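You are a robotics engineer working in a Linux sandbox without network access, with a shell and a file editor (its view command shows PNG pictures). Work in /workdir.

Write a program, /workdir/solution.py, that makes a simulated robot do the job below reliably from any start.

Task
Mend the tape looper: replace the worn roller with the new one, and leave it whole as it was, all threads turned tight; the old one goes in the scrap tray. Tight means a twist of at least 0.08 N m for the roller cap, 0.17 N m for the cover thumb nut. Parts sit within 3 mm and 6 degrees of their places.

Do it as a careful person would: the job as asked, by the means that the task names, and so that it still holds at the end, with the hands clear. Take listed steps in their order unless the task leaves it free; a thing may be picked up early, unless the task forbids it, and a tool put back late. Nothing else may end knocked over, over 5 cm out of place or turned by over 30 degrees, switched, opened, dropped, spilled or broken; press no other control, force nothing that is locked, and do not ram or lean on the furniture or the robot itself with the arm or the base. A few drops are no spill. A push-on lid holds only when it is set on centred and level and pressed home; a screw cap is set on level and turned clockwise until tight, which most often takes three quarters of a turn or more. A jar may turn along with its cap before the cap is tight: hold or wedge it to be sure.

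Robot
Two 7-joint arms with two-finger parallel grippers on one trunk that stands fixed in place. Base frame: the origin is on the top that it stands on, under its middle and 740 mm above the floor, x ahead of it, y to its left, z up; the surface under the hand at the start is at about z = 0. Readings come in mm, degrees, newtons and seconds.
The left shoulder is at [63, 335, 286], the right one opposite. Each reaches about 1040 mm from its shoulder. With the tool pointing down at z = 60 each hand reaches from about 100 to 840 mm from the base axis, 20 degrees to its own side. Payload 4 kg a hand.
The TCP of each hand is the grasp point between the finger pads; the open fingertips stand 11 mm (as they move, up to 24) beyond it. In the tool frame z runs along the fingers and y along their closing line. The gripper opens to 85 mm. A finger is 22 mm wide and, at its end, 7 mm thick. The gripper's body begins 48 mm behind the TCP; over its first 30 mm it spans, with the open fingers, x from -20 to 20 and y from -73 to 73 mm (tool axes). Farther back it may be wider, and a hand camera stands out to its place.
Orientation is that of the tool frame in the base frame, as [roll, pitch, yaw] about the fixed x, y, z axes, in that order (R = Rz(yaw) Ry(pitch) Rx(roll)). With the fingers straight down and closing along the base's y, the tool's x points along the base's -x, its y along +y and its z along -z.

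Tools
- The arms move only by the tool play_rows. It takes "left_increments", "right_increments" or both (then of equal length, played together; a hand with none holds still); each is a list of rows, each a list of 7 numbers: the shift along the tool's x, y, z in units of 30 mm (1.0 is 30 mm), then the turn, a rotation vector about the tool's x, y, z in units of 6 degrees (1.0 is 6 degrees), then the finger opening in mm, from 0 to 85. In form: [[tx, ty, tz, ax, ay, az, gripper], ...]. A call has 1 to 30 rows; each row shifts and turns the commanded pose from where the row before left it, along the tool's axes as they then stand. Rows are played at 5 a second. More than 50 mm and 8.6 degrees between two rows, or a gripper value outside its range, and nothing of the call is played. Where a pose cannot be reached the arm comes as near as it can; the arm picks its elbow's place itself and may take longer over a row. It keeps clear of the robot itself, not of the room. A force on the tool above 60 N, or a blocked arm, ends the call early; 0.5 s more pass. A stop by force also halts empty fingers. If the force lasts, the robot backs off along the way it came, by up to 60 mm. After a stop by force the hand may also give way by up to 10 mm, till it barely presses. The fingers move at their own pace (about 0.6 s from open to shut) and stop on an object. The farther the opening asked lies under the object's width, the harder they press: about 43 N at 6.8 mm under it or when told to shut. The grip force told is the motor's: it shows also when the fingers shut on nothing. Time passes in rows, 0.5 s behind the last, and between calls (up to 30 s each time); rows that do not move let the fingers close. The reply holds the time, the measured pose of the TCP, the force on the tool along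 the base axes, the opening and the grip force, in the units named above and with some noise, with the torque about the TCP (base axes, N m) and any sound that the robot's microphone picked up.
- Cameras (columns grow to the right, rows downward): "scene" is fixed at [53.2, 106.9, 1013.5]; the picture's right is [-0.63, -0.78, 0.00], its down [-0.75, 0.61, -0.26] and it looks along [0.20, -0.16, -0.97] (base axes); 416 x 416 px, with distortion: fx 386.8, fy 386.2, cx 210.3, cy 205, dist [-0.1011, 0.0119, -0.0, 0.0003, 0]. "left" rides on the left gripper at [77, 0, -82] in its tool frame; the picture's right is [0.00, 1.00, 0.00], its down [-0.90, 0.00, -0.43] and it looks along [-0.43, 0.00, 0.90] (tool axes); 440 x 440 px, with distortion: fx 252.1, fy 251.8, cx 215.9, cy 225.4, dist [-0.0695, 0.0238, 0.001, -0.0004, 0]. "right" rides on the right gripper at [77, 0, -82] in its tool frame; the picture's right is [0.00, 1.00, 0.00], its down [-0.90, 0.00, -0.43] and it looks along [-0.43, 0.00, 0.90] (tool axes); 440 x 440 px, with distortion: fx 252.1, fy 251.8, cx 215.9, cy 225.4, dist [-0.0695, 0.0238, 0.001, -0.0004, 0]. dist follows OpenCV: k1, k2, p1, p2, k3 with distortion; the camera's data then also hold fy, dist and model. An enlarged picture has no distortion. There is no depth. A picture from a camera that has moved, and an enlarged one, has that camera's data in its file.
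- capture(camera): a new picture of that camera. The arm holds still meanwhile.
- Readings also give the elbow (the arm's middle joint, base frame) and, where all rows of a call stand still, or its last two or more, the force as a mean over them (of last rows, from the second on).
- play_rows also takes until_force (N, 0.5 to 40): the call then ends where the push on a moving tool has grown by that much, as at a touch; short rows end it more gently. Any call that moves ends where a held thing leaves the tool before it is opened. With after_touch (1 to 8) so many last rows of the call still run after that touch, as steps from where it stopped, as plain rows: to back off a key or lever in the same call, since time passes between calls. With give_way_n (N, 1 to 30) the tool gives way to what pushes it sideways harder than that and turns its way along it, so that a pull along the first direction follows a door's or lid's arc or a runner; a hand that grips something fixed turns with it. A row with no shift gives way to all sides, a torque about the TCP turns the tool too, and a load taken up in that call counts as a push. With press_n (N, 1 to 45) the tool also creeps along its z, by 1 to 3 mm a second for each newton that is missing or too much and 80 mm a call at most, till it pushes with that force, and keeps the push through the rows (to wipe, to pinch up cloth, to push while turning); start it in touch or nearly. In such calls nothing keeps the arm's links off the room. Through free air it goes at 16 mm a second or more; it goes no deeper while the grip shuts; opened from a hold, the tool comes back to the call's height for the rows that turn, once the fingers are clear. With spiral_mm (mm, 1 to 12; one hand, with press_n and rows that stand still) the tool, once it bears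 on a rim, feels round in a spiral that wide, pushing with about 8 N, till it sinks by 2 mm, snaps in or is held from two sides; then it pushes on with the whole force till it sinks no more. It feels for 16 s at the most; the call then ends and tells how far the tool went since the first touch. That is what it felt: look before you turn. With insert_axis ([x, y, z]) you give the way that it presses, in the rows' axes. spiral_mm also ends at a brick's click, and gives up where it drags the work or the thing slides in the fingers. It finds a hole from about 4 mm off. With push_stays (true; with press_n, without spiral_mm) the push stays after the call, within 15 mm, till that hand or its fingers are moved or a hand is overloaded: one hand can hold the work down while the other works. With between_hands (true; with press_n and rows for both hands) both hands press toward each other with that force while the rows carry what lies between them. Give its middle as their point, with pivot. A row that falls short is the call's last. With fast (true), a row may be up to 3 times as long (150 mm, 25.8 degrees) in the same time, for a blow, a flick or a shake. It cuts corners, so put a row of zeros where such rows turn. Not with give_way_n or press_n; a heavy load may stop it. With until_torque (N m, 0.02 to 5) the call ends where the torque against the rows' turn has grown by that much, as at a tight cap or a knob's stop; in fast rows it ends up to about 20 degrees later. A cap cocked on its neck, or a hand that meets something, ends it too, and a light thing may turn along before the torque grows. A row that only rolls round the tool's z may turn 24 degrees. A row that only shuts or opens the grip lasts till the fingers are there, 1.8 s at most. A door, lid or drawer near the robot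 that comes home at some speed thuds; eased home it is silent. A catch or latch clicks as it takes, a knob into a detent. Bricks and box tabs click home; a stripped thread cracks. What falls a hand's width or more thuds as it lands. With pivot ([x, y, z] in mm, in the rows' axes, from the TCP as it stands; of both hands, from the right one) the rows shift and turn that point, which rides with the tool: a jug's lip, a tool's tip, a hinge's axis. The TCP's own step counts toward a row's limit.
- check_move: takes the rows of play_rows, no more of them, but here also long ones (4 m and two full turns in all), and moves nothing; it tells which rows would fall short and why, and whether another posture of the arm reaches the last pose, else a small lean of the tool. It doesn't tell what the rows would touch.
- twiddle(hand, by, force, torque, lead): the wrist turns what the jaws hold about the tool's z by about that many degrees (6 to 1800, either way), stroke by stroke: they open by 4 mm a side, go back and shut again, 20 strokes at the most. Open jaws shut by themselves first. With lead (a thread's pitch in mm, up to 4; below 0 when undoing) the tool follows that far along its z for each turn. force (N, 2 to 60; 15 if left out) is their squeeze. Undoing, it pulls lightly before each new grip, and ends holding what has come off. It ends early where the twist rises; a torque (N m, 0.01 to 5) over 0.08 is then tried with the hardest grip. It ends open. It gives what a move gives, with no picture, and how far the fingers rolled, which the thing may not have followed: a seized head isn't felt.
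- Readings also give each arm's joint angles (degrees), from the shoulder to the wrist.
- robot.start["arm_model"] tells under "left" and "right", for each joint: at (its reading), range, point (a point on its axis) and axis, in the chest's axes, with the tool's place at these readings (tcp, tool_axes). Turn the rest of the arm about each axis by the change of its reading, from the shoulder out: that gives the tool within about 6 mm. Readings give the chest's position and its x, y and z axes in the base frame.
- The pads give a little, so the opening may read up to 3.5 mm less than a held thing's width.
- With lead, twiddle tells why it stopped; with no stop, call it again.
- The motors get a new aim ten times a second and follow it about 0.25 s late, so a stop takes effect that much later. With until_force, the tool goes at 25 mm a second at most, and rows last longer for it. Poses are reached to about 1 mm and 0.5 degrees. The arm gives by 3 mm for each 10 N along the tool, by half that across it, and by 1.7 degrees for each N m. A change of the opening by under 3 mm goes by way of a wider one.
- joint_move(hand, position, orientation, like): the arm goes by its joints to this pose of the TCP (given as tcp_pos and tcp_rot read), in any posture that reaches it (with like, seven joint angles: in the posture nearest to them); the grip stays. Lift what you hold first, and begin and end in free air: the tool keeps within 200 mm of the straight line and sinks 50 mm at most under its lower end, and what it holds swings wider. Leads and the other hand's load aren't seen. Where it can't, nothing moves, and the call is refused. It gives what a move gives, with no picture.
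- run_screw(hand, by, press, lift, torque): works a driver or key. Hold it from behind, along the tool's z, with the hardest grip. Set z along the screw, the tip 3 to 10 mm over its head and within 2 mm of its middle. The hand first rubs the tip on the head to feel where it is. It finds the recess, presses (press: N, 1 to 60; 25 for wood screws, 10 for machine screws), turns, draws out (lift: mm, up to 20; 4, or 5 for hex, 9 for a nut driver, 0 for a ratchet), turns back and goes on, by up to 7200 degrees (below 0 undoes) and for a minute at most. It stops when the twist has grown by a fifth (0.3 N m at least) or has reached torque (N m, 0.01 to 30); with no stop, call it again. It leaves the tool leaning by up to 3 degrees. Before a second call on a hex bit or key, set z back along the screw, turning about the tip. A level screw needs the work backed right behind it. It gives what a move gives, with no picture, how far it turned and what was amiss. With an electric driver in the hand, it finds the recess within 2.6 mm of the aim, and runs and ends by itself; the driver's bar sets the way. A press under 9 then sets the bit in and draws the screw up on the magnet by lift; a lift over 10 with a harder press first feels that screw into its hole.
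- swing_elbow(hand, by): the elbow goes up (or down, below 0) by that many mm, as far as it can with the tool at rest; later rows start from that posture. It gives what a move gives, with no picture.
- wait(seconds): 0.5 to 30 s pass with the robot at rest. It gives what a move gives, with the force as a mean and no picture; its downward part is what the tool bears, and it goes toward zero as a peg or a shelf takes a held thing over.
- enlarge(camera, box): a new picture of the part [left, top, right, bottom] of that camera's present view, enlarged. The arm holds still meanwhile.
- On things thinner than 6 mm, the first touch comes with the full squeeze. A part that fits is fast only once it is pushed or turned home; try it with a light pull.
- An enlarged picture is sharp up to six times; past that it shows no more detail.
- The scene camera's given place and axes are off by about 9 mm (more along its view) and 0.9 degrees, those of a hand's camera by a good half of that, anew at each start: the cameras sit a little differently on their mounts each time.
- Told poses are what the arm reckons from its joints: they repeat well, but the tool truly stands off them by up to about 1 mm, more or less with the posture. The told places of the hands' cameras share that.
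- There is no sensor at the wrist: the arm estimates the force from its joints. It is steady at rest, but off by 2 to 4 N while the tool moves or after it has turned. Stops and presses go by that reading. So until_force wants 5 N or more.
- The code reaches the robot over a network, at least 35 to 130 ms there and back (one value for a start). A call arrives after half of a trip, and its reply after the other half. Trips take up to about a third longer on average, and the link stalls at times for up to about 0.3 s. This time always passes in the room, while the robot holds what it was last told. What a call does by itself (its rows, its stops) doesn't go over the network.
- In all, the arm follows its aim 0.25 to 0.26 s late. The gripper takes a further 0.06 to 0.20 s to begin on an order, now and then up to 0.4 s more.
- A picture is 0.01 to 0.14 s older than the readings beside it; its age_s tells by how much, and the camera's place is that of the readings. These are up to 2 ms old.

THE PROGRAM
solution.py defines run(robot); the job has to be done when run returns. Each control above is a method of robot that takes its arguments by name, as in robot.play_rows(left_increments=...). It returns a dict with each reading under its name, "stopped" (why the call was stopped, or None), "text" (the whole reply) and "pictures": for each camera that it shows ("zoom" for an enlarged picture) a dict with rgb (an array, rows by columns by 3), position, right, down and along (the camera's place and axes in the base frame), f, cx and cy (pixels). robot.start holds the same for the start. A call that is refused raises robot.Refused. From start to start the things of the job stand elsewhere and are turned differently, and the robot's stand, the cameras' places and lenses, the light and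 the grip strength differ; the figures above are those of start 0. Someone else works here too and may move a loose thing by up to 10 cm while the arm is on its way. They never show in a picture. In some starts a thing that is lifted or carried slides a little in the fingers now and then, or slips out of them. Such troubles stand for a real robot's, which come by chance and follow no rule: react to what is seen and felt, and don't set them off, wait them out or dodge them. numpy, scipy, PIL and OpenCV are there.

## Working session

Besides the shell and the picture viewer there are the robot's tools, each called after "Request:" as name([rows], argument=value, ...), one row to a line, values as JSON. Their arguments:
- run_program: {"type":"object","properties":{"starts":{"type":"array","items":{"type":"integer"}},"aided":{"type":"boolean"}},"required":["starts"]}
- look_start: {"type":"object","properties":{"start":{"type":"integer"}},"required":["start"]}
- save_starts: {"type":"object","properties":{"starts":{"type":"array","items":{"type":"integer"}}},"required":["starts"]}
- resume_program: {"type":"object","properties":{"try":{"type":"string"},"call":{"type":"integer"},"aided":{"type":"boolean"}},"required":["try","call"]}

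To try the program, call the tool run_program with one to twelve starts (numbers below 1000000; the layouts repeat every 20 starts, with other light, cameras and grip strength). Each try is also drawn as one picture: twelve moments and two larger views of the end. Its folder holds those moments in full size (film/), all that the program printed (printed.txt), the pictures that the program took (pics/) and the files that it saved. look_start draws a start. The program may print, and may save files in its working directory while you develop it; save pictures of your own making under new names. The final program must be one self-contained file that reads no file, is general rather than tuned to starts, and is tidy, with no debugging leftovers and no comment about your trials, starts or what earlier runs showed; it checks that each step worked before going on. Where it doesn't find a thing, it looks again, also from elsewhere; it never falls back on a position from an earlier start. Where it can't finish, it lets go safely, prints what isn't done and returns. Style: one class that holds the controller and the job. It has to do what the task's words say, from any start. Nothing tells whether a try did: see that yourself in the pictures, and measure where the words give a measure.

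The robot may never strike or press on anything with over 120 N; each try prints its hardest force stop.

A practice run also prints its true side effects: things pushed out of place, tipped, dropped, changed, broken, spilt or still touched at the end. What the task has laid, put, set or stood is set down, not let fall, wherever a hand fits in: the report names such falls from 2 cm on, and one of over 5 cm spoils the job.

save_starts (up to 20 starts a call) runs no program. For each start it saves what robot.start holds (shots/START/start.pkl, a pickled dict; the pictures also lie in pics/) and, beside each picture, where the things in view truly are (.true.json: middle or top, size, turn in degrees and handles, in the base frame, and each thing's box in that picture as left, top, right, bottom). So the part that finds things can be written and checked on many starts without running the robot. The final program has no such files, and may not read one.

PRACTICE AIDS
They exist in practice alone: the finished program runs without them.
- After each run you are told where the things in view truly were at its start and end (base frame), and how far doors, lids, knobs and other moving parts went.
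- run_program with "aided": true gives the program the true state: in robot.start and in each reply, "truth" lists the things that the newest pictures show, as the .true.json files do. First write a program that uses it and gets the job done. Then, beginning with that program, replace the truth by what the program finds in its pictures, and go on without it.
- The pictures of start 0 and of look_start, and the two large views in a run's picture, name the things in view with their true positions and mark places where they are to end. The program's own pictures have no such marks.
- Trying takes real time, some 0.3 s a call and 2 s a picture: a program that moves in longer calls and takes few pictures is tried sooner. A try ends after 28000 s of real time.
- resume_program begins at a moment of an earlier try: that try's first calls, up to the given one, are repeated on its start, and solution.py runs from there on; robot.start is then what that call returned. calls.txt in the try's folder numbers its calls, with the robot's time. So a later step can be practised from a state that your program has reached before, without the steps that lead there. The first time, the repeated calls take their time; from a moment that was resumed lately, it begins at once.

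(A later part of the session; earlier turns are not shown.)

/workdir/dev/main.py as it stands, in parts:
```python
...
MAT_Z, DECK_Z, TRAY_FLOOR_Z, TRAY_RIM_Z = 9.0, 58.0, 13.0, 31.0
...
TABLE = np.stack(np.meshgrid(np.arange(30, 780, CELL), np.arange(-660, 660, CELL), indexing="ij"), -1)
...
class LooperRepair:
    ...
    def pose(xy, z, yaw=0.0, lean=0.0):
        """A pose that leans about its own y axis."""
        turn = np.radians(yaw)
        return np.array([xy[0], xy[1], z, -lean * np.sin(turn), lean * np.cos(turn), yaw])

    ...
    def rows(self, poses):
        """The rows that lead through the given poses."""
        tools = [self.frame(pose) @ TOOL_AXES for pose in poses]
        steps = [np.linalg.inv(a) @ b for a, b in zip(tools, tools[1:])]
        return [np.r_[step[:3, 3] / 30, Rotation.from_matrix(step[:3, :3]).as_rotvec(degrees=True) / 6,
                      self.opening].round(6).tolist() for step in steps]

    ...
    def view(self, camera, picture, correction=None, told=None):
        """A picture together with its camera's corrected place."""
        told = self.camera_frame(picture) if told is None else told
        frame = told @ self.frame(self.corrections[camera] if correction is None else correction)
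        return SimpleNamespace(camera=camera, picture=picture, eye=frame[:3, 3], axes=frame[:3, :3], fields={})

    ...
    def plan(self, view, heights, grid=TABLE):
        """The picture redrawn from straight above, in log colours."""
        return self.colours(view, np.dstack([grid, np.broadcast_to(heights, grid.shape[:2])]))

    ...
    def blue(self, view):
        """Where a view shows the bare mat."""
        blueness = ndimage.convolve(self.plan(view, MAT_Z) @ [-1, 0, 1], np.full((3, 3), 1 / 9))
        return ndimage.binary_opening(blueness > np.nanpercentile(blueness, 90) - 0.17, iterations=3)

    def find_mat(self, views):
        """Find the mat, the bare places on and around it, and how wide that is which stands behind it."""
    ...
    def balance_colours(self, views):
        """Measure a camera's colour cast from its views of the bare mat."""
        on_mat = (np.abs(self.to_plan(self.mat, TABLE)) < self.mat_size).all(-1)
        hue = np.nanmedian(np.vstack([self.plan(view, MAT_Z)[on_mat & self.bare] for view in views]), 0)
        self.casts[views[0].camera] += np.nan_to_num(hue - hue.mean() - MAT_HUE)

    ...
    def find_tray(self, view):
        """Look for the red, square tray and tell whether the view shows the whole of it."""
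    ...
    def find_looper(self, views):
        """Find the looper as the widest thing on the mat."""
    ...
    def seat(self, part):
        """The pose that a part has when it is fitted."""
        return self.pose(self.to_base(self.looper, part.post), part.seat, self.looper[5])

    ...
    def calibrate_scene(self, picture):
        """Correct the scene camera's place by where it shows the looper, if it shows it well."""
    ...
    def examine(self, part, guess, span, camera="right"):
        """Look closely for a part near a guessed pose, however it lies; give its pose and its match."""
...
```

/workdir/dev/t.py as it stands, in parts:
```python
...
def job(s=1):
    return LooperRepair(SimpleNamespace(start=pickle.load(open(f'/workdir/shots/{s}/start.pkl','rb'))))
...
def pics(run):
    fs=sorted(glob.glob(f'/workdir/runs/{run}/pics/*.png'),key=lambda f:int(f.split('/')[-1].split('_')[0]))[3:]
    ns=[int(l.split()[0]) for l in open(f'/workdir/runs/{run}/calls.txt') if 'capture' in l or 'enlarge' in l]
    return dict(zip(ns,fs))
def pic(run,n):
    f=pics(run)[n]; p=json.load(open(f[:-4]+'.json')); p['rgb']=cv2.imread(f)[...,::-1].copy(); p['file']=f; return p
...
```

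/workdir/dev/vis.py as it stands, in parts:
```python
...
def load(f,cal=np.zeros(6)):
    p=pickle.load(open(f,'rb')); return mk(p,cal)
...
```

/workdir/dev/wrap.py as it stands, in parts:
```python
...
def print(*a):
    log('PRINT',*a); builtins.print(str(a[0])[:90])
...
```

```bash
cd /workdir/dev; cat > scan.py <<'E'
from t import *
import warnings; warnings.simplefilter('ignore')
j=job(1); rows=[]
for f in sorted(glob.glob('/workdir/shots/*/start.pkl')):
    d=f[:-10]; st=pickle.load(open(f,'rb')); tr=json.load(open(d+'/pics/000_scene.true.json')); tr=tr if isinstance(tr,list) else [v for v in tr.values() if isinstance(v,list)][0]
    mat=([t['centre'][:2] for t in tr if 'board' in t['name']] or [[315,0]])[0]
    for c in('scene','right','left'):
        p=st['pictures'][c]; v=j.view('scene',p); m=j.blue(v)&(np.abs(TABLE-mat)<[150,385]).all(-1); h=np.nanmedian(j.plan(v,MAT_Z)[m],0)
        g=p['rgb'].astype(np.float32).mean(2); L=np.abs(cv2.Laplacian(g,-1)); G=np.hypot(cv2.Sobel(g,-1,1,0),cv2.Sobel(g,-1,0,1)); b=cv2.GaussianBlur(g,(0,0),2); G2=np.hypot(cv2.Sobel(b,-1,1,0),cv2.Sobel(b,-1,0,1))
        rows.append((d.split('/')[-1],c,h[0]-h[2],h[1]-(h[0]+h[2])/2,h.mean(),np.median(L),np.percentile(G,99)/np.percentile(G2,99)))
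for c in('scene','right','left'):
  for k,n in enumerate(('warm','green','bright','noise','sharp')):
    r=sorted([x for x in rows if x[1]==c and np.isfinite(x[2+k])],key=lambda x:x[2+k])
    print(c,n,' '.join('%s:%.2f'%(x[0],x[2+k]) for x in r[:3]),'| %.2f |'%r[len(r)//2][2+k],' '.join('%s:%.2f'%(x[0],x[2+k]) for x in r[-3:]))
E
python scan.py
```

```text
scene warm 4:-0.36 2076:-0.36 18:-0.35 | -0.23 | 0:-0.11 2008:-0.08 2012:-0.05
scene green 4:-0.03 2039:-0.02 8:-0.02 | 0.01 | 1:0.04 2021:0.04 2011:0.05
scene bright 2057:4.52 2023:4.60 2016:4.61 | 4.80 | 2066:5.08 2030:5.11 2038:5.13
scene noise 2001:2.33 2012:2.33 2075:2.33 | 4.00 | 19:6.00 2070:6.67 2072:6.67
scene sharp 2069:2.19 2040:2.25 2035:2.25 | 2.64 | 2079:3.01 18:3.01 2052:3.11
right warm 2029:-0.41 2013:-0.38 2005:-0.35 | -0.23 | 2006:-0.10 2007:-0.01 86:0.18
right green 86:-0.05 2071:-0.02 2004:-0.02 | 0.01 | 2013:0.04 2011:0.04 2057:0.05
right bright 2054:4.53 2067:4.57 4:4.62 | 4.85 | 2042:5.05 2037:5.06 11:5.17
right noise 0:2.00 2000:2.00 2030:2.00 | 3.33 | 2077:6.00 2049:6.33 2043:6.33
right sharp 2060:1.86 0:1.89 2017:1.90 | 2.40 | 2078:2.86 2061:2.87 2043:3.14
left warm 2062:-0.45 2053:-0.35 2077:-0.35 | -0.21 | 2006:-0.10 2074:-0.10 2069:-0.09
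left green 2039:-0.02 2050:-0.02 2005:-0.02 | 0.01 | 2013:0.04 2011:0.04 2074:0.05
left bright 2027:4.49 2049:4.51 4:4.52 | 4.85 | 2050:5.04 10:5.06 11:5.15
left noise 2:2.00 2064:2.00 6:2.00 | 3.33 | 2002:5.67 2013:6.00 2035:6.00
left sharp 2041:1.86 2034:1.94 6:1.95 | 2.54 | 4:3.15 2002:3.16 2038:3.17
```

```bash
cd /workdir/dev; cat > a_tmp.py <<'E'
from t import *
for s in (86,85):
    run=f'033_start{s}'; j=job(86); ns=sorted(pics(run))
    scene=j.view('scene',pic(run,ns[0])); views=[j.view('right',pic(run,n)) for n in ns[1:4]]
    j.find_mat(views); j.find_looper([scene,*views]); j.calibrate_scene(scene.picture); j.balance_colours(views); j.balance_colours([scene])
    print(j.casts,[j.find_tray(v) for v in (scene,*views)],j.tray)
    v=j.view('right',pic(run,199)); j.look=lambda *a,**k:v
    print(j.examine(j.cap,j.seat(j.cap),12))
E
python a_tmp.py; rm a_tmp.py; cd ..; cp dev/main.py solution.py; cp dev/main.py dev/main_v10.py; md5sum solution.py
```

```text
{'right': array([ 0.23, -0.03, -0.19]), 'scene': array([ 0.05,  0.01, -0.06])} [True, False, False, True] [409.5 339.    0.   -0.    0.    0. ]
(array([277.58,  71.77,  95.68, -39.06,  81.71,  25.  ]), np.float64(0.1837231734660481))
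{'right': array([ 0.03,  0.01, -0.04]), 'scene': array([-0.01,  0.01,  0.01])} [True, False, True, True] [355.5 244.5   0.   -0.    0.    0. ]
(array([220.28, -46.36,  91.82,   0.05,  -0.06,  -0.  ]), np.float64(0.7190286487300963))
3fab244ab12a2b405a459db90ff035c0  solution.py
```

```bash
cd /workdir/dev; cat > a_tmp.py <<'E'
from t import *
run='033_start86'; j=job(86); ns=sorted(pics(run))
scene=j.view('scene',pic(run,ns[0])); views=[j.view('right',pic(run,n)) for n in ns[1:4]]
j.find_mat(views); j.find_looper([scene,*views]); print('uncalibrated looper',j.looper,'true 270,73'); j.looper=j.pose((270,73),0)
for bal in (0,1):
    if bal: j.balance_colours(views)
    for n in (199,204):
        v=j.view('right',pic(run,n)); j.look=lambda *a,**k:v
        print(bal,n,j.examine(j.cap,j.seat(j.cap),12))
E
python a_tmp.py; rm a_tmp.py; cd ..; cmp dev/main.py solution.py && md5sum solution.py
```

```text
uncalibrated looper [292.28  98.91   0.    -0.     0.     0.33] true 270,73
0 199 (array([274.54,  54.41,  95.39,   0.12,  -0.01,   0.  ]), np.float64(0.0))
0 204 (array([275.05,  55.12,  91.96,   0.36,   0.18,   0.  ]), np.float64(0.0))
1 199 (array([274.54,  54.41,  95.39,   0.12,  -0.01,   0.  ]), np.float64(0.7108003018483078))
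1 204 (array([274.83,  56.09,  96.14,   1.36,   0.34, 255.  ]), np.float64(0.6177927767071976))
3fab244ab12a2b405a459db90ff035c0  solution.py
```

Request:
run_program(starts=[86,2029,2007,2054,2067,2042,2043,2049,2060,2017,2057,2013])

```text
start 86: the program ran to its end; ended at 947 s after 542 calls; force stops 0; side effects: none; picture: runs/038_start86/film.png
truly, at the start (base frame, mm): new roller middle [289.0, -159.0, 17.0], turned -144.0 degrees; roller cover middle [270.0, 73.0, 109.0], turned -90.0 degrees; cover thumb nut middle [270.0, 152.0, 110.0], turned -90.0 degrees; cover thumb nut middle [270.0, -5.0, 110.0], turned -90.0 degrees; scrap tray top [405.0, 350.0, 13.0], turned -90.0 degrees; tape looper middle [310.0, 80.0, 61.0], turned -90.0 degrees; repair project board middle [340.0, 80.0, 5.0], turned -90.0 degrees; tape looper leaflet middle [617.0, 72.0, 133.0], turned -89.0 degrees; scrap tray middle [405.0, 350.0, 20.0], turned -90.0 degrees
truly, at the end (base frame, mm): roller cover middle [269.0, 73.0, 109.0], turned -90.0 degrees; cover thumb nut middle [269.0, 151.0, 110.0], turned 9.0 degrees; cover thumb nut middle [268.0, -6.0, 110.0], turned 5.0 degrees; worn roller middle [406.0, 350.0, 21.0], turned -130.0 degrees; scrap tray top [405.0, 350.0, 13.0], turned -90.0 degrees
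The tape looper is mended.

start 2029: the program ran to its end; ended at 1041 s after 600 calls; force stops 0; side effects: none; picture: runs/038_start2029/film.png
truly, at the start (base frame, mm): new roller middle [246.0, -297.0, 17.0], turned 106.0 degrees; roller cover middle [220.0, -27.0, 109.0], turned -90.0 degrees; cover thumb nut middle [220.0, 52.0, 110.0], turned -90.0 degrees; cover thumb nut middle [220.0, -105.0, 110.0], turned -90.0 degrees; worn roller middle [215.0, -45.0, 75.0], turned -90.0 degrees; scrap tray top [355.0, 250.0, 13.0], turned -90.0 degrees; tape looper leaflet middle [569.0, 22.0, 133.0], turned -89.0 degrees; tape looper middle [260.0, -20.0, 61.0], turned -90.0 degrees; repair project board middle [290.0, -20.0, 5.0], turned -90.0 degrees; scrap tray middle [355.0, 250.0, 20.0], turned -90.0 degrees
truly, at the end (base frame, mm): new roller middle [215.0, -43.0, 75.0], turned 176.0 degrees; roller cover middle [220.0, -25.0, 109.0], turned -91.0 degrees; cover thumb nut middle [220.0, 53.0, 110.0], turned 17.0 degrees; cover thumb nut middle [219.0, -104.0, 110.0], turned 8.0 degrees; worn roller middle [355.0, 250.0, 21.0], turned -132.0 degrees; scrap tray top [355.0, 251.0, 13.0], turned -90.0 degrees
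Setback: the fingers did not close on the cover.
The tape looper is mended.

start 2007: the program ran to its end; ended at 1059 s after 577 calls; force stops 0; side effects: none; picture: runs/038_start2007/film.png
truly, at the start (base frame, mm): new roller middle [189.0, -242.0, 17.0], turned 137.0 degrees; roller cover middle [220.0, -27.0, 109.0], turned -90.0 degrees; cover thumb nut middle [220.0, 52.0, 110.0], turned -90.0 degrees; cover thumb nut middle [220.0, -105.0, 110.0], turned -90.0 degrees; scrap tray top [355.0, 250.0, 13.0], turned -90.0 degrees; tape looper leaflet middle [570.0, -10.0, 133.0], turned -91.0 degrees; scrap tray middle [355.0, 250.0, 20.0], turned -90.0 degrees; tape looper middle [260.0, -20.0, 61.0], turned -90.0 degrees; repair project board middle [290.0, -20.0, 5.0], turned -90.0 degrees
truly, at the end (base frame, mm): roller cover middle [219.0, -28.0, 109.0], turned -90.0 degrees; cover thumb nut middle [219.0, 51.0, 110.0], turned -6.0 degrees; cover thumb nut middle [220.0, -106.0, 110.0], turned 11.0 degrees; worn roller middle [356.0, 249.0, 21.0], turned -131.0 degrees; scrap tray top [356.0, 249.0, 13.0], turned -90.0 degrees
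The tape looper is mended.

start 2054: the program ran to its end; ended at 1055 s after 573 calls; force stops 0; side effects: none; picture: runs/038_start2054/film.png
truly, at the start (base frame, mm): new roller middle [325.0, -204.0, 17.0], turned -116.0 degrees; roller cover middle [220.0, -27.0, 109.0], turned -90.0 degrees; cover thumb nut middle [220.0, 52.0, 110.0], turned -90.0 degrees; cover thumb nut middle [220.0, -105.0, 110.0], turned -90.0 degrees; scrap tray top [355.0, 250.0, 13.0], turned -90.0 degrees; tape looper leaflet middle [568.0, -13.0, 133.0], turned -89.0 degrees; scrap tray middle [355.0, 250.0, 20.0], turned -90.0 degrees; tape looper middle [260.0, -20.0, 61.0], turned -90.0 degrees; repair project board middle [290.0, -20.0, 5.0], turned -90.0 degrees
truly, at the end (base frame, mm): roller cover middle [221.0, -27.0, 109.0], turned -90.0 degrees; cover thumb nut middle [221.0, 52.0, 110.0], turned 23.0 degrees; cover thumb nut middle [221.0, -105.0, 110.0], turned -22.0 degrees; worn roller middle [356.0, 249.0, 21.0], turned -42.0 degrees; scrap tray top [355.0, 250.0, 13.0], turned -90.0 degrees
Setback: the right thumb nut left the fingers.
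The tape looper is mended.

start 2067: the program ran to its end; ended at 1046 s after 583 calls; force stops 0; side effects: none; picture: runs/038_start2067/film.png
truly, at the start (base frame, mm): new roller middle [189.0, -242.0, 17.0], turned 137.0 degrees; roller cover middle [220.0, -26.0, 109.0], turned -90.0 degrees; cover thumb nut middle [220.0, 52.0, 110.0], turned -90.0 degrees; cover thumb nut middle [220.0, -105.0, 110.0], turned -90.0 degrees; scrap tray top [355.0, 250.0, 13.0], turned -90.0 degrees; scrap tray middle [355.0, 250.0, 20.0], turned -90.0 degrees; tape looper leaflet middle [570.0, -10.0, 133.0], turned -91.0 degrees; tape looper middle [260.0, -20.0, 61.0], turned -90.0 degrees; repair project board middle [290.0, -20.0, 5.0], turned -90.0 degrees
truly, at the end (base frame, mm): roller cover middle [220.0, -27.0, 109.0], turned -90.0 degrees; cover thumb nut middle [219.0, 52.0, 110.0], turned -9.0 degrees; cover thumb nut middle [220.0, -105.0, 110.0], turned 1.0 degrees; worn roller middle [355.0, 250.0, 21.0], turned -131.0 degrees; scrap tray top [355.0, 250.0, 13.0], turned -90.0 degrees
The tape looper is mended.

start 2042: the program ran to its end; ended at 1031 s after 573 calls; force stops 0; side effects: none; picture: runs/038_start2042/film.png
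truly, at the start (base frame, mm): new roller middle [194.0, -261.0, 17.0], turned -152.0 degrees; roller cover middle [270.0, -27.0, 109.0], turned -90.0 degrees; cover thumb nut middle [270.0, 52.0, 110.0], turned -90.0 degrees; cover thumb nut middle [270.0, -105.0, 110.0], turned -90.0 degrees; scrap tray top [405.0, 250.0, 13.0], turned -90.0 degrees; tape looper middle [310.0, -20.0, 61.0], turned -90.0 degrees; repair project board middle [340.0, -20.0, 5.0], turned -90.0 degrees; scrap tray middle [405.0, 250.0, 20.0], turned -90.0 degrees; tape looper leaflet middle [613.0, -20.0, 133.0], turned -90.0 degrees
truly, at the end (base frame, mm): roller cover middle [268.0, -26.0, 109.0], turned -90.0 degrees; cover thumb nut middle [268.0, 53.0, 110.0], turned 9.0 degrees; cover thumb nut middle [268.0, -104.0, 110.0], turned 1.0 degrees; worn roller middle [402.0, 252.0, 21.0], turned -135.0 degrees; scrap tray top [405.0, 250.0, 13.0], turned -90.0 degrees
The tape looper is mended.

start 2043: the program ran to its end; ended at 1011 s after 573 calls; force stops 0; side effects: none; picture: runs/038_start2043/film.png
truly, at the start (base frame, mm): new roller middle [139.0, -146.0, 17.0], turned 134.0 degrees; roller cover middle [220.0, 73.0, 109.0], turned -90.0 degrees; cover thumb nut middle [220.0, 152.0, 110.0], turned -90.0 degrees; cover thumb nut middle [220.0, -5.0, 110.0], turned -90.0 degrees; scrap tray top [355.0, 350.0, 13.0], turned -90.0 degrees; tape looper leaflet middle [563.0, 80.0, 133.0], turned -90.0 degrees; scrap tray middle [355.0, 350.0, 20.0], turned -90.0 degrees; tape looper middle [260.0, 80.0, 61.0], turned -90.0 degrees; repair project board middle [290.0, 80.0, 5.0], turned -90.0 degrees
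truly, at the end (base frame, mm): roller cover middle [219.0, 72.0, 109.0], turned -90.0 degrees; cover thumb nut middle [219.0, 151.0, 110.0], turned -18.0 degrees; cover thumb nut middle [218.0, -6.0, 110.0], turned 2.0 degrees; worn roller middle [357.0, 350.0, 21.0], turned -127.0 degrees; scrap tray top [355.0, 350.0, 13.0], turned -90.0 degrees
The tape looper is mended.

start 2049: the program ran to its end; ended at 1050 s after 614 calls; force stops 0; side effects: none; picture: runs/038_start2049/film.png
truly, at the start (base frame, mm): new roller middle [246.0, -297.0, 17.0], turned 106.0 degrees; roller cover middle [220.0, -27.0, 109.0], turned -90.0 degrees; cover thumb nut middle [220.0, 52.0, 110.0], turned -90.0 degrees; cover thumb nut middle [220.0, -105.0, 110.0], turned -90.0 degrees; scrap tray top [355.0, 250.0, 13.0], turned -90.0 degrees; tape looper leaflet middle [569.0, 22.0, 133.0], turned -89.0 degrees; scrap tray middle [355.0, 250.0, 20.0], turned -90.0 degrees; tape looper middle [260.0, -20.0, 61.0], turned -90.0 degrees; repair project board middle [290.0, -20.0, 5.0], turned -90.0 degrees
truly, at the end (base frame, mm): roller cover middle [221.0, -27.0, 109.0], turned -90.0 degrees; cover thumb nut middle [220.0, 51.0, 110.0], turned -10.0 degrees; cover thumb nut middle [220.0, -106.0, 110.0], turned -22.0 degrees; worn roller middle [355.0, 251.0, 21.0], turned -42.0 degrees; scrap tray top [355.0, 250.0, 13.0], turned -90.0 degrees
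Setback: the left thumb nut left the fingers.
The tape looper is mended.

start 2060: the program ran to its end; ended at 1057 s after 585 calls; force stops 0; side effects: none; picture: runs/038_start2060/film.png
truly, at the start (base frame, mm): new roller middle [243.0, -247.0, 17.0], turned -175.0 degrees; roller cover middle [270.0, 24.0, 109.0], turned -90.0 degrees; cover thumb nut middle [270.0, 102.0, 110.0], turned -90.0 degrees; cover thumb nut middle [270.0, -55.0, 110.0], turned -90.0 degrees; scrap tray top [405.0, 300.0, 13.0], turned -90.0 degrees; tape looper leaflet middle [616.0, 8.0, 133.0], turned -90.0 degrees; tape looper middle [310.0, 30.0, 61.0], turned -90.0 degrees; scrap tray middle [405.0, 300.0, 20.0], turned -90.0 degrees; repair project board middle [340.0, 30.0, 5.0], turned -90.0 degrees
truly, at the end (base frame, mm): roller cover middle [269.0, 24.0, 109.0], turned -90.0 degrees; cover thumb nut middle [269.0, 104.0, 110.0], turned 15.0 degrees; cover thumb nut middle [268.0, -53.0, 110.0], turned 18.0 degrees; worn roller middle [404.0, 301.0, 21.0], turned -134.0 degrees; scrap tray top [405.0, 300.0, 13.0], turned -90.0 degrees
The tape looper is mended.

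start 2017: the program ran to its end; ended at 1040 s after 592 calls; force stops 0; side effects: none; picture: runs/038_start2017/film.png
truly, at the start (base frame, mm): new roller middle [263.0, -211.0, 17.0], turned -17.0 degrees; roller cover middle [220.0, -27.0, 109.0], turned -90.0 degrees; cover thumb nut middle [220.0, 52.0, 110.0], turned -90.0 degrees; cover thumb nut middle [220.0, -105.0, 110.0], turned -90.0 degrees; scrap tray top [355.0, 250.0, 13.0], turned -90.0 degrees; tape looper middle [260.0, -20.0, 61.0], turned -90.0 degrees; scrap tray middle [355.0, 250.0, 20.0], turned -90.0 degrees; tape looper leaflet middle [563.0, -20.0, 133.0], turned -90.0 degrees; repair project board middle [290.0, -20.0, 5.0], turned -90.0 degrees
truly, at the end (base frame, mm): roller cover middle [219.0, -27.0, 109.0], turned -90.0 degrees; cover thumb nut middle [219.0, 51.0, 110.0], turned 8.0 degrees; cover thumb nut middle [219.0, -106.0, 110.0], turned 35.0 degrees; worn roller middle [355.0, 251.0, 21.0], turned -131.0 degrees; scrap tray top [355.0, 251.0, 13.0], turned -90.0 degrees
The tape looper is mended.

start 2057: the program ran to its end; ended at 1001 s after 576 calls; force stops 0; side effects: none; picture: runs/038_start2057/film.png
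truly, at the start (base frame, mm): new roller middle [263.0, -211.0, 17.0], turned -17.0 degrees; roller cover middle [220.0, -27.0, 109.0], turned -90.0 degrees; cover thumb nut middle [220.0, 52.0, 110.0], turned -90.0 degrees; cover thumb nut middle [220.0, -105.0, 110.0], turned -90.0 degrees; scrap tray top [355.0, 250.0, 13.0], turned -90.0 degrees; tape looper middle [260.0, -20.0, 61.0], turned -90.0 degrees; tape looper leaflet middle [563.0, -20.0, 133.0], turned -90.0 degrees; scrap tray middle [355.0, 250.0, 20.0], turned -90.0 degrees; repair project board middle [290.0, -20.0, 5.0], turned -90.0 degrees
truly, at the end (base frame, mm): new roller middle [214.0, -45.0, 75.0], turned -69.0 degrees; roller cover middle [219.0, -26.0, 109.0], turned -90.0 degrees; cover thumb nut middle [219.0, 53.0, 110.0], turned 12.0 degrees; cover thumb nut middle [220.0, -104.0, 110.0], turned 11.0 degrees; worn roller middle [357.0, 249.0, 21.0], turned -132.0 degrees; scrap tray top [355.0, 250.0, 13.0], turned -90.0 degrees
The tape looper is mended.

start 2013: the program ran to its end; ended at 1028 s after 577 calls; force stops 0; side effects: none; picture: runs/038_start2013/film.png
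truly, at the start (base frame, mm): new roller middle [286.0, -261.0, 17.0], turned -141.0 degrees; roller cover middle [220.0, -26.0, 109.0], turned -90.0 degrees; cover thumb nut middle [220.0, 52.0, 110.0], turned -90.0 degrees; cover thumb nut middle [220.0, -105.0, 110.0], turned -90.0 degrees; scrap tray top [355.0, 250.0, 13.0], turned -90.0 degrees; scrap tray middle [355.0, 250.0, 20.0], turned -90.0 degrees; tape looper leaflet middle [572.0, -50.0, 133.0], turned -89.0 degrees; tape looper middle [260.0, -20.0, 61.0], turned -90.0 degrees; repair project board middle [290.0, -20.0, 5.0], turned -90.0 degrees
truly, at the end (base frame, mm): roller cover middle [221.0, -26.0, 109.0], turned -90.0 degrees; cover thumb nut middle [221.0, 53.0, 110.0], turned 18.0 degrees; cover thumb nut middle [220.0, -104.0, 110.0], turned 16.0 degrees; worn roller middle [355.0, 251.0, 21.0], turned -42.0 degrees; scrap tray top [356.0, 250.0, 13.0], turned -90.0 degrees
The tape looper is mended.
```

```bash
cd /workdir && md5sum solution.py && wc -l solution.py && ls runs | tail -14 && ls runs/038_start2013 && for s in 86 2029 2007 2054 2067 2042 2043 2049 2060 2017 2057 2013; do echo "== $s"; cat runs/038_start$s/printed.txt | tail -15; done
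```

```text
3fab244ab12a2b405a459db90ff035c0  solution.py
1400 solution.py
033_start87
033_start88
038_start2007
038_start2013
038_start2017
038_start2029
038_start2042
038_start2043
038_start2049
038_start2054
038_start2057
038_start2060
038_start2067
038_start86
calls.txt
film
film.png
pics
printed.txt
solution.py
== 86
The tape looper is mended.
== 2029
Setback: the fingers did not close on the cover.
The tape looper is mended.
== 2007
The tape looper is mended.
== 2054
Setback: the right thumb nut left the fingers.
The tape looper is mended.
== 2067
The tape looper is mended.
== 2042
The tape looper is mended.
== 2043
The tape looper is mended.
== 2049
Setback: the left thumb nut left the fingers.
The tape looper is mended.
== 2060
The tape looper is mended.
== 2017
The tape looper is mended.
== 2057
The tape looper is mended.
== 2013
The tape looper is mended.
```

View /workdir/runs/038_start2013/film.png

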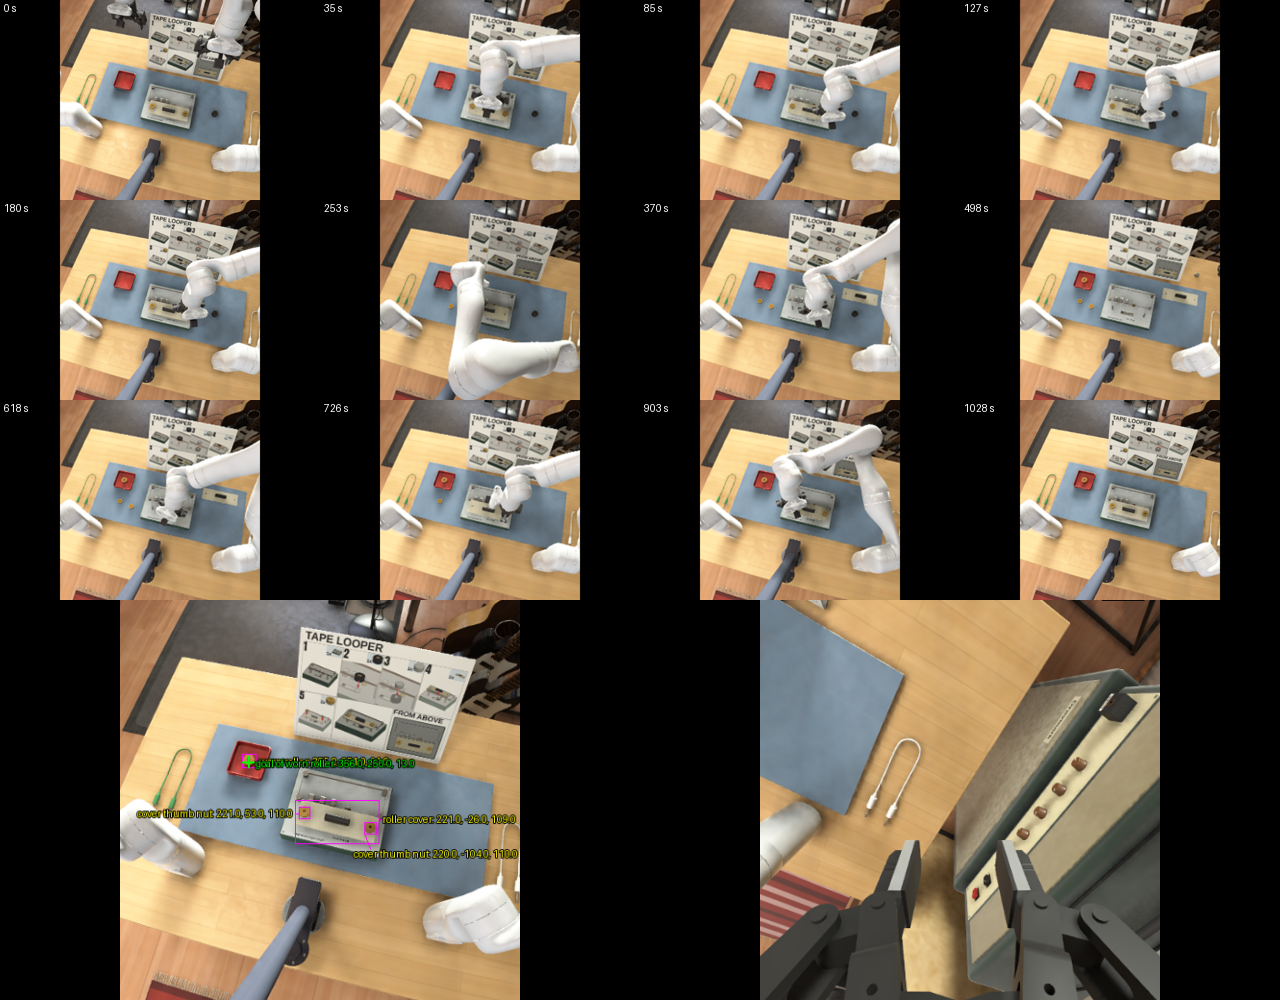

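View /workdir/runs/038_start2054/film.png

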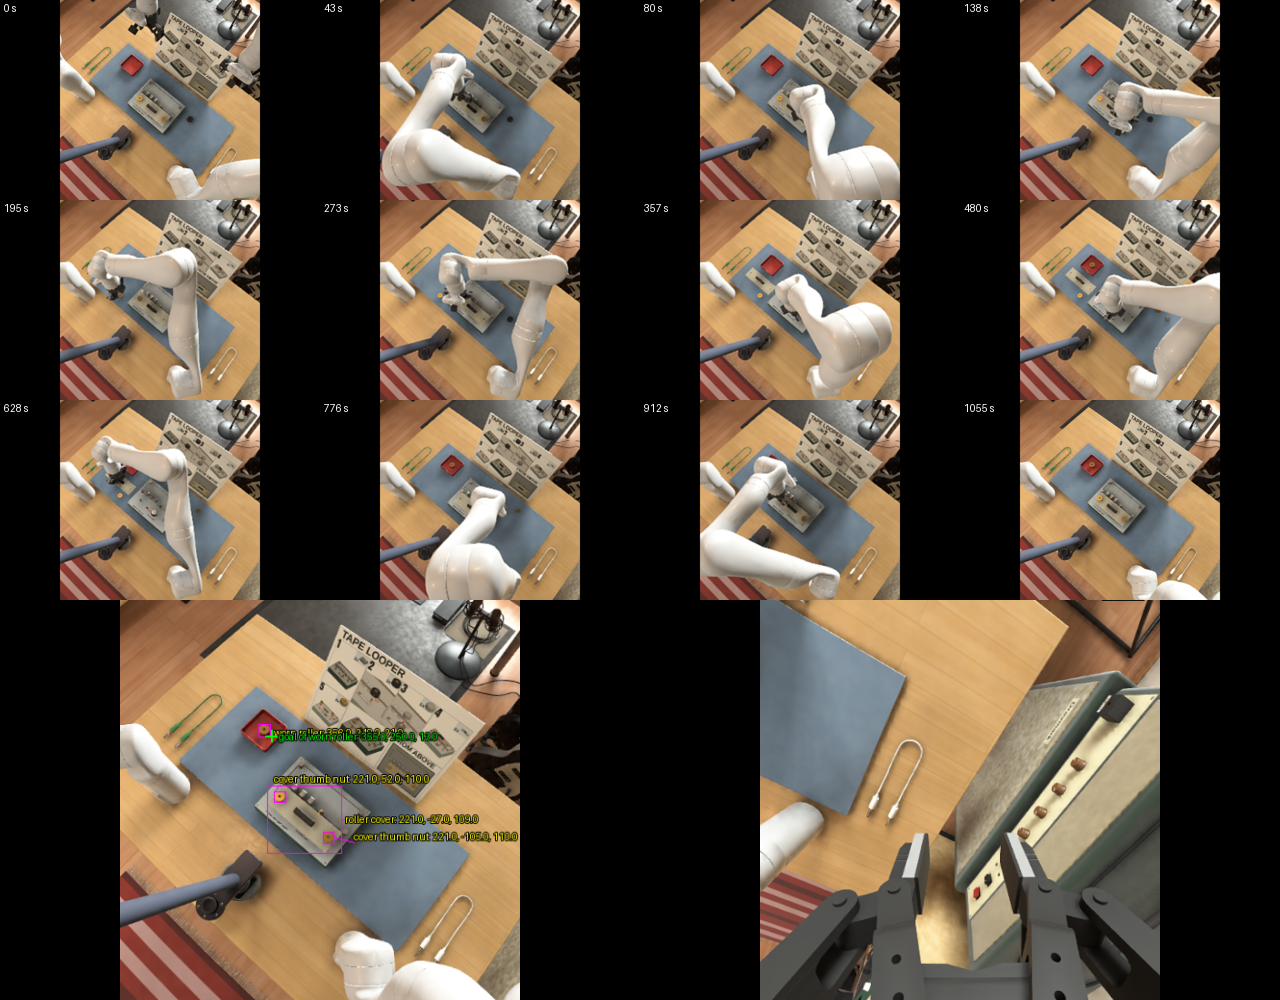

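```bash
cd /workdir && md5sum solution.py runs/038_start*/solution.py | awk '{print $1}' | sort | uniq -c && python3 -c "import ast;t=ast.parse(open('solution.py').read());print([(type(n).__name__,n.name) for n in t.body if isinstance(n,(ast.ClassDef,ast.FunctionDef))])"
```

```text
     13 3fab244ab12a2b405a459db90ff035c0
[('ClassDef', 'LooperRepair'), ('FunctionDef', 'run')]
```

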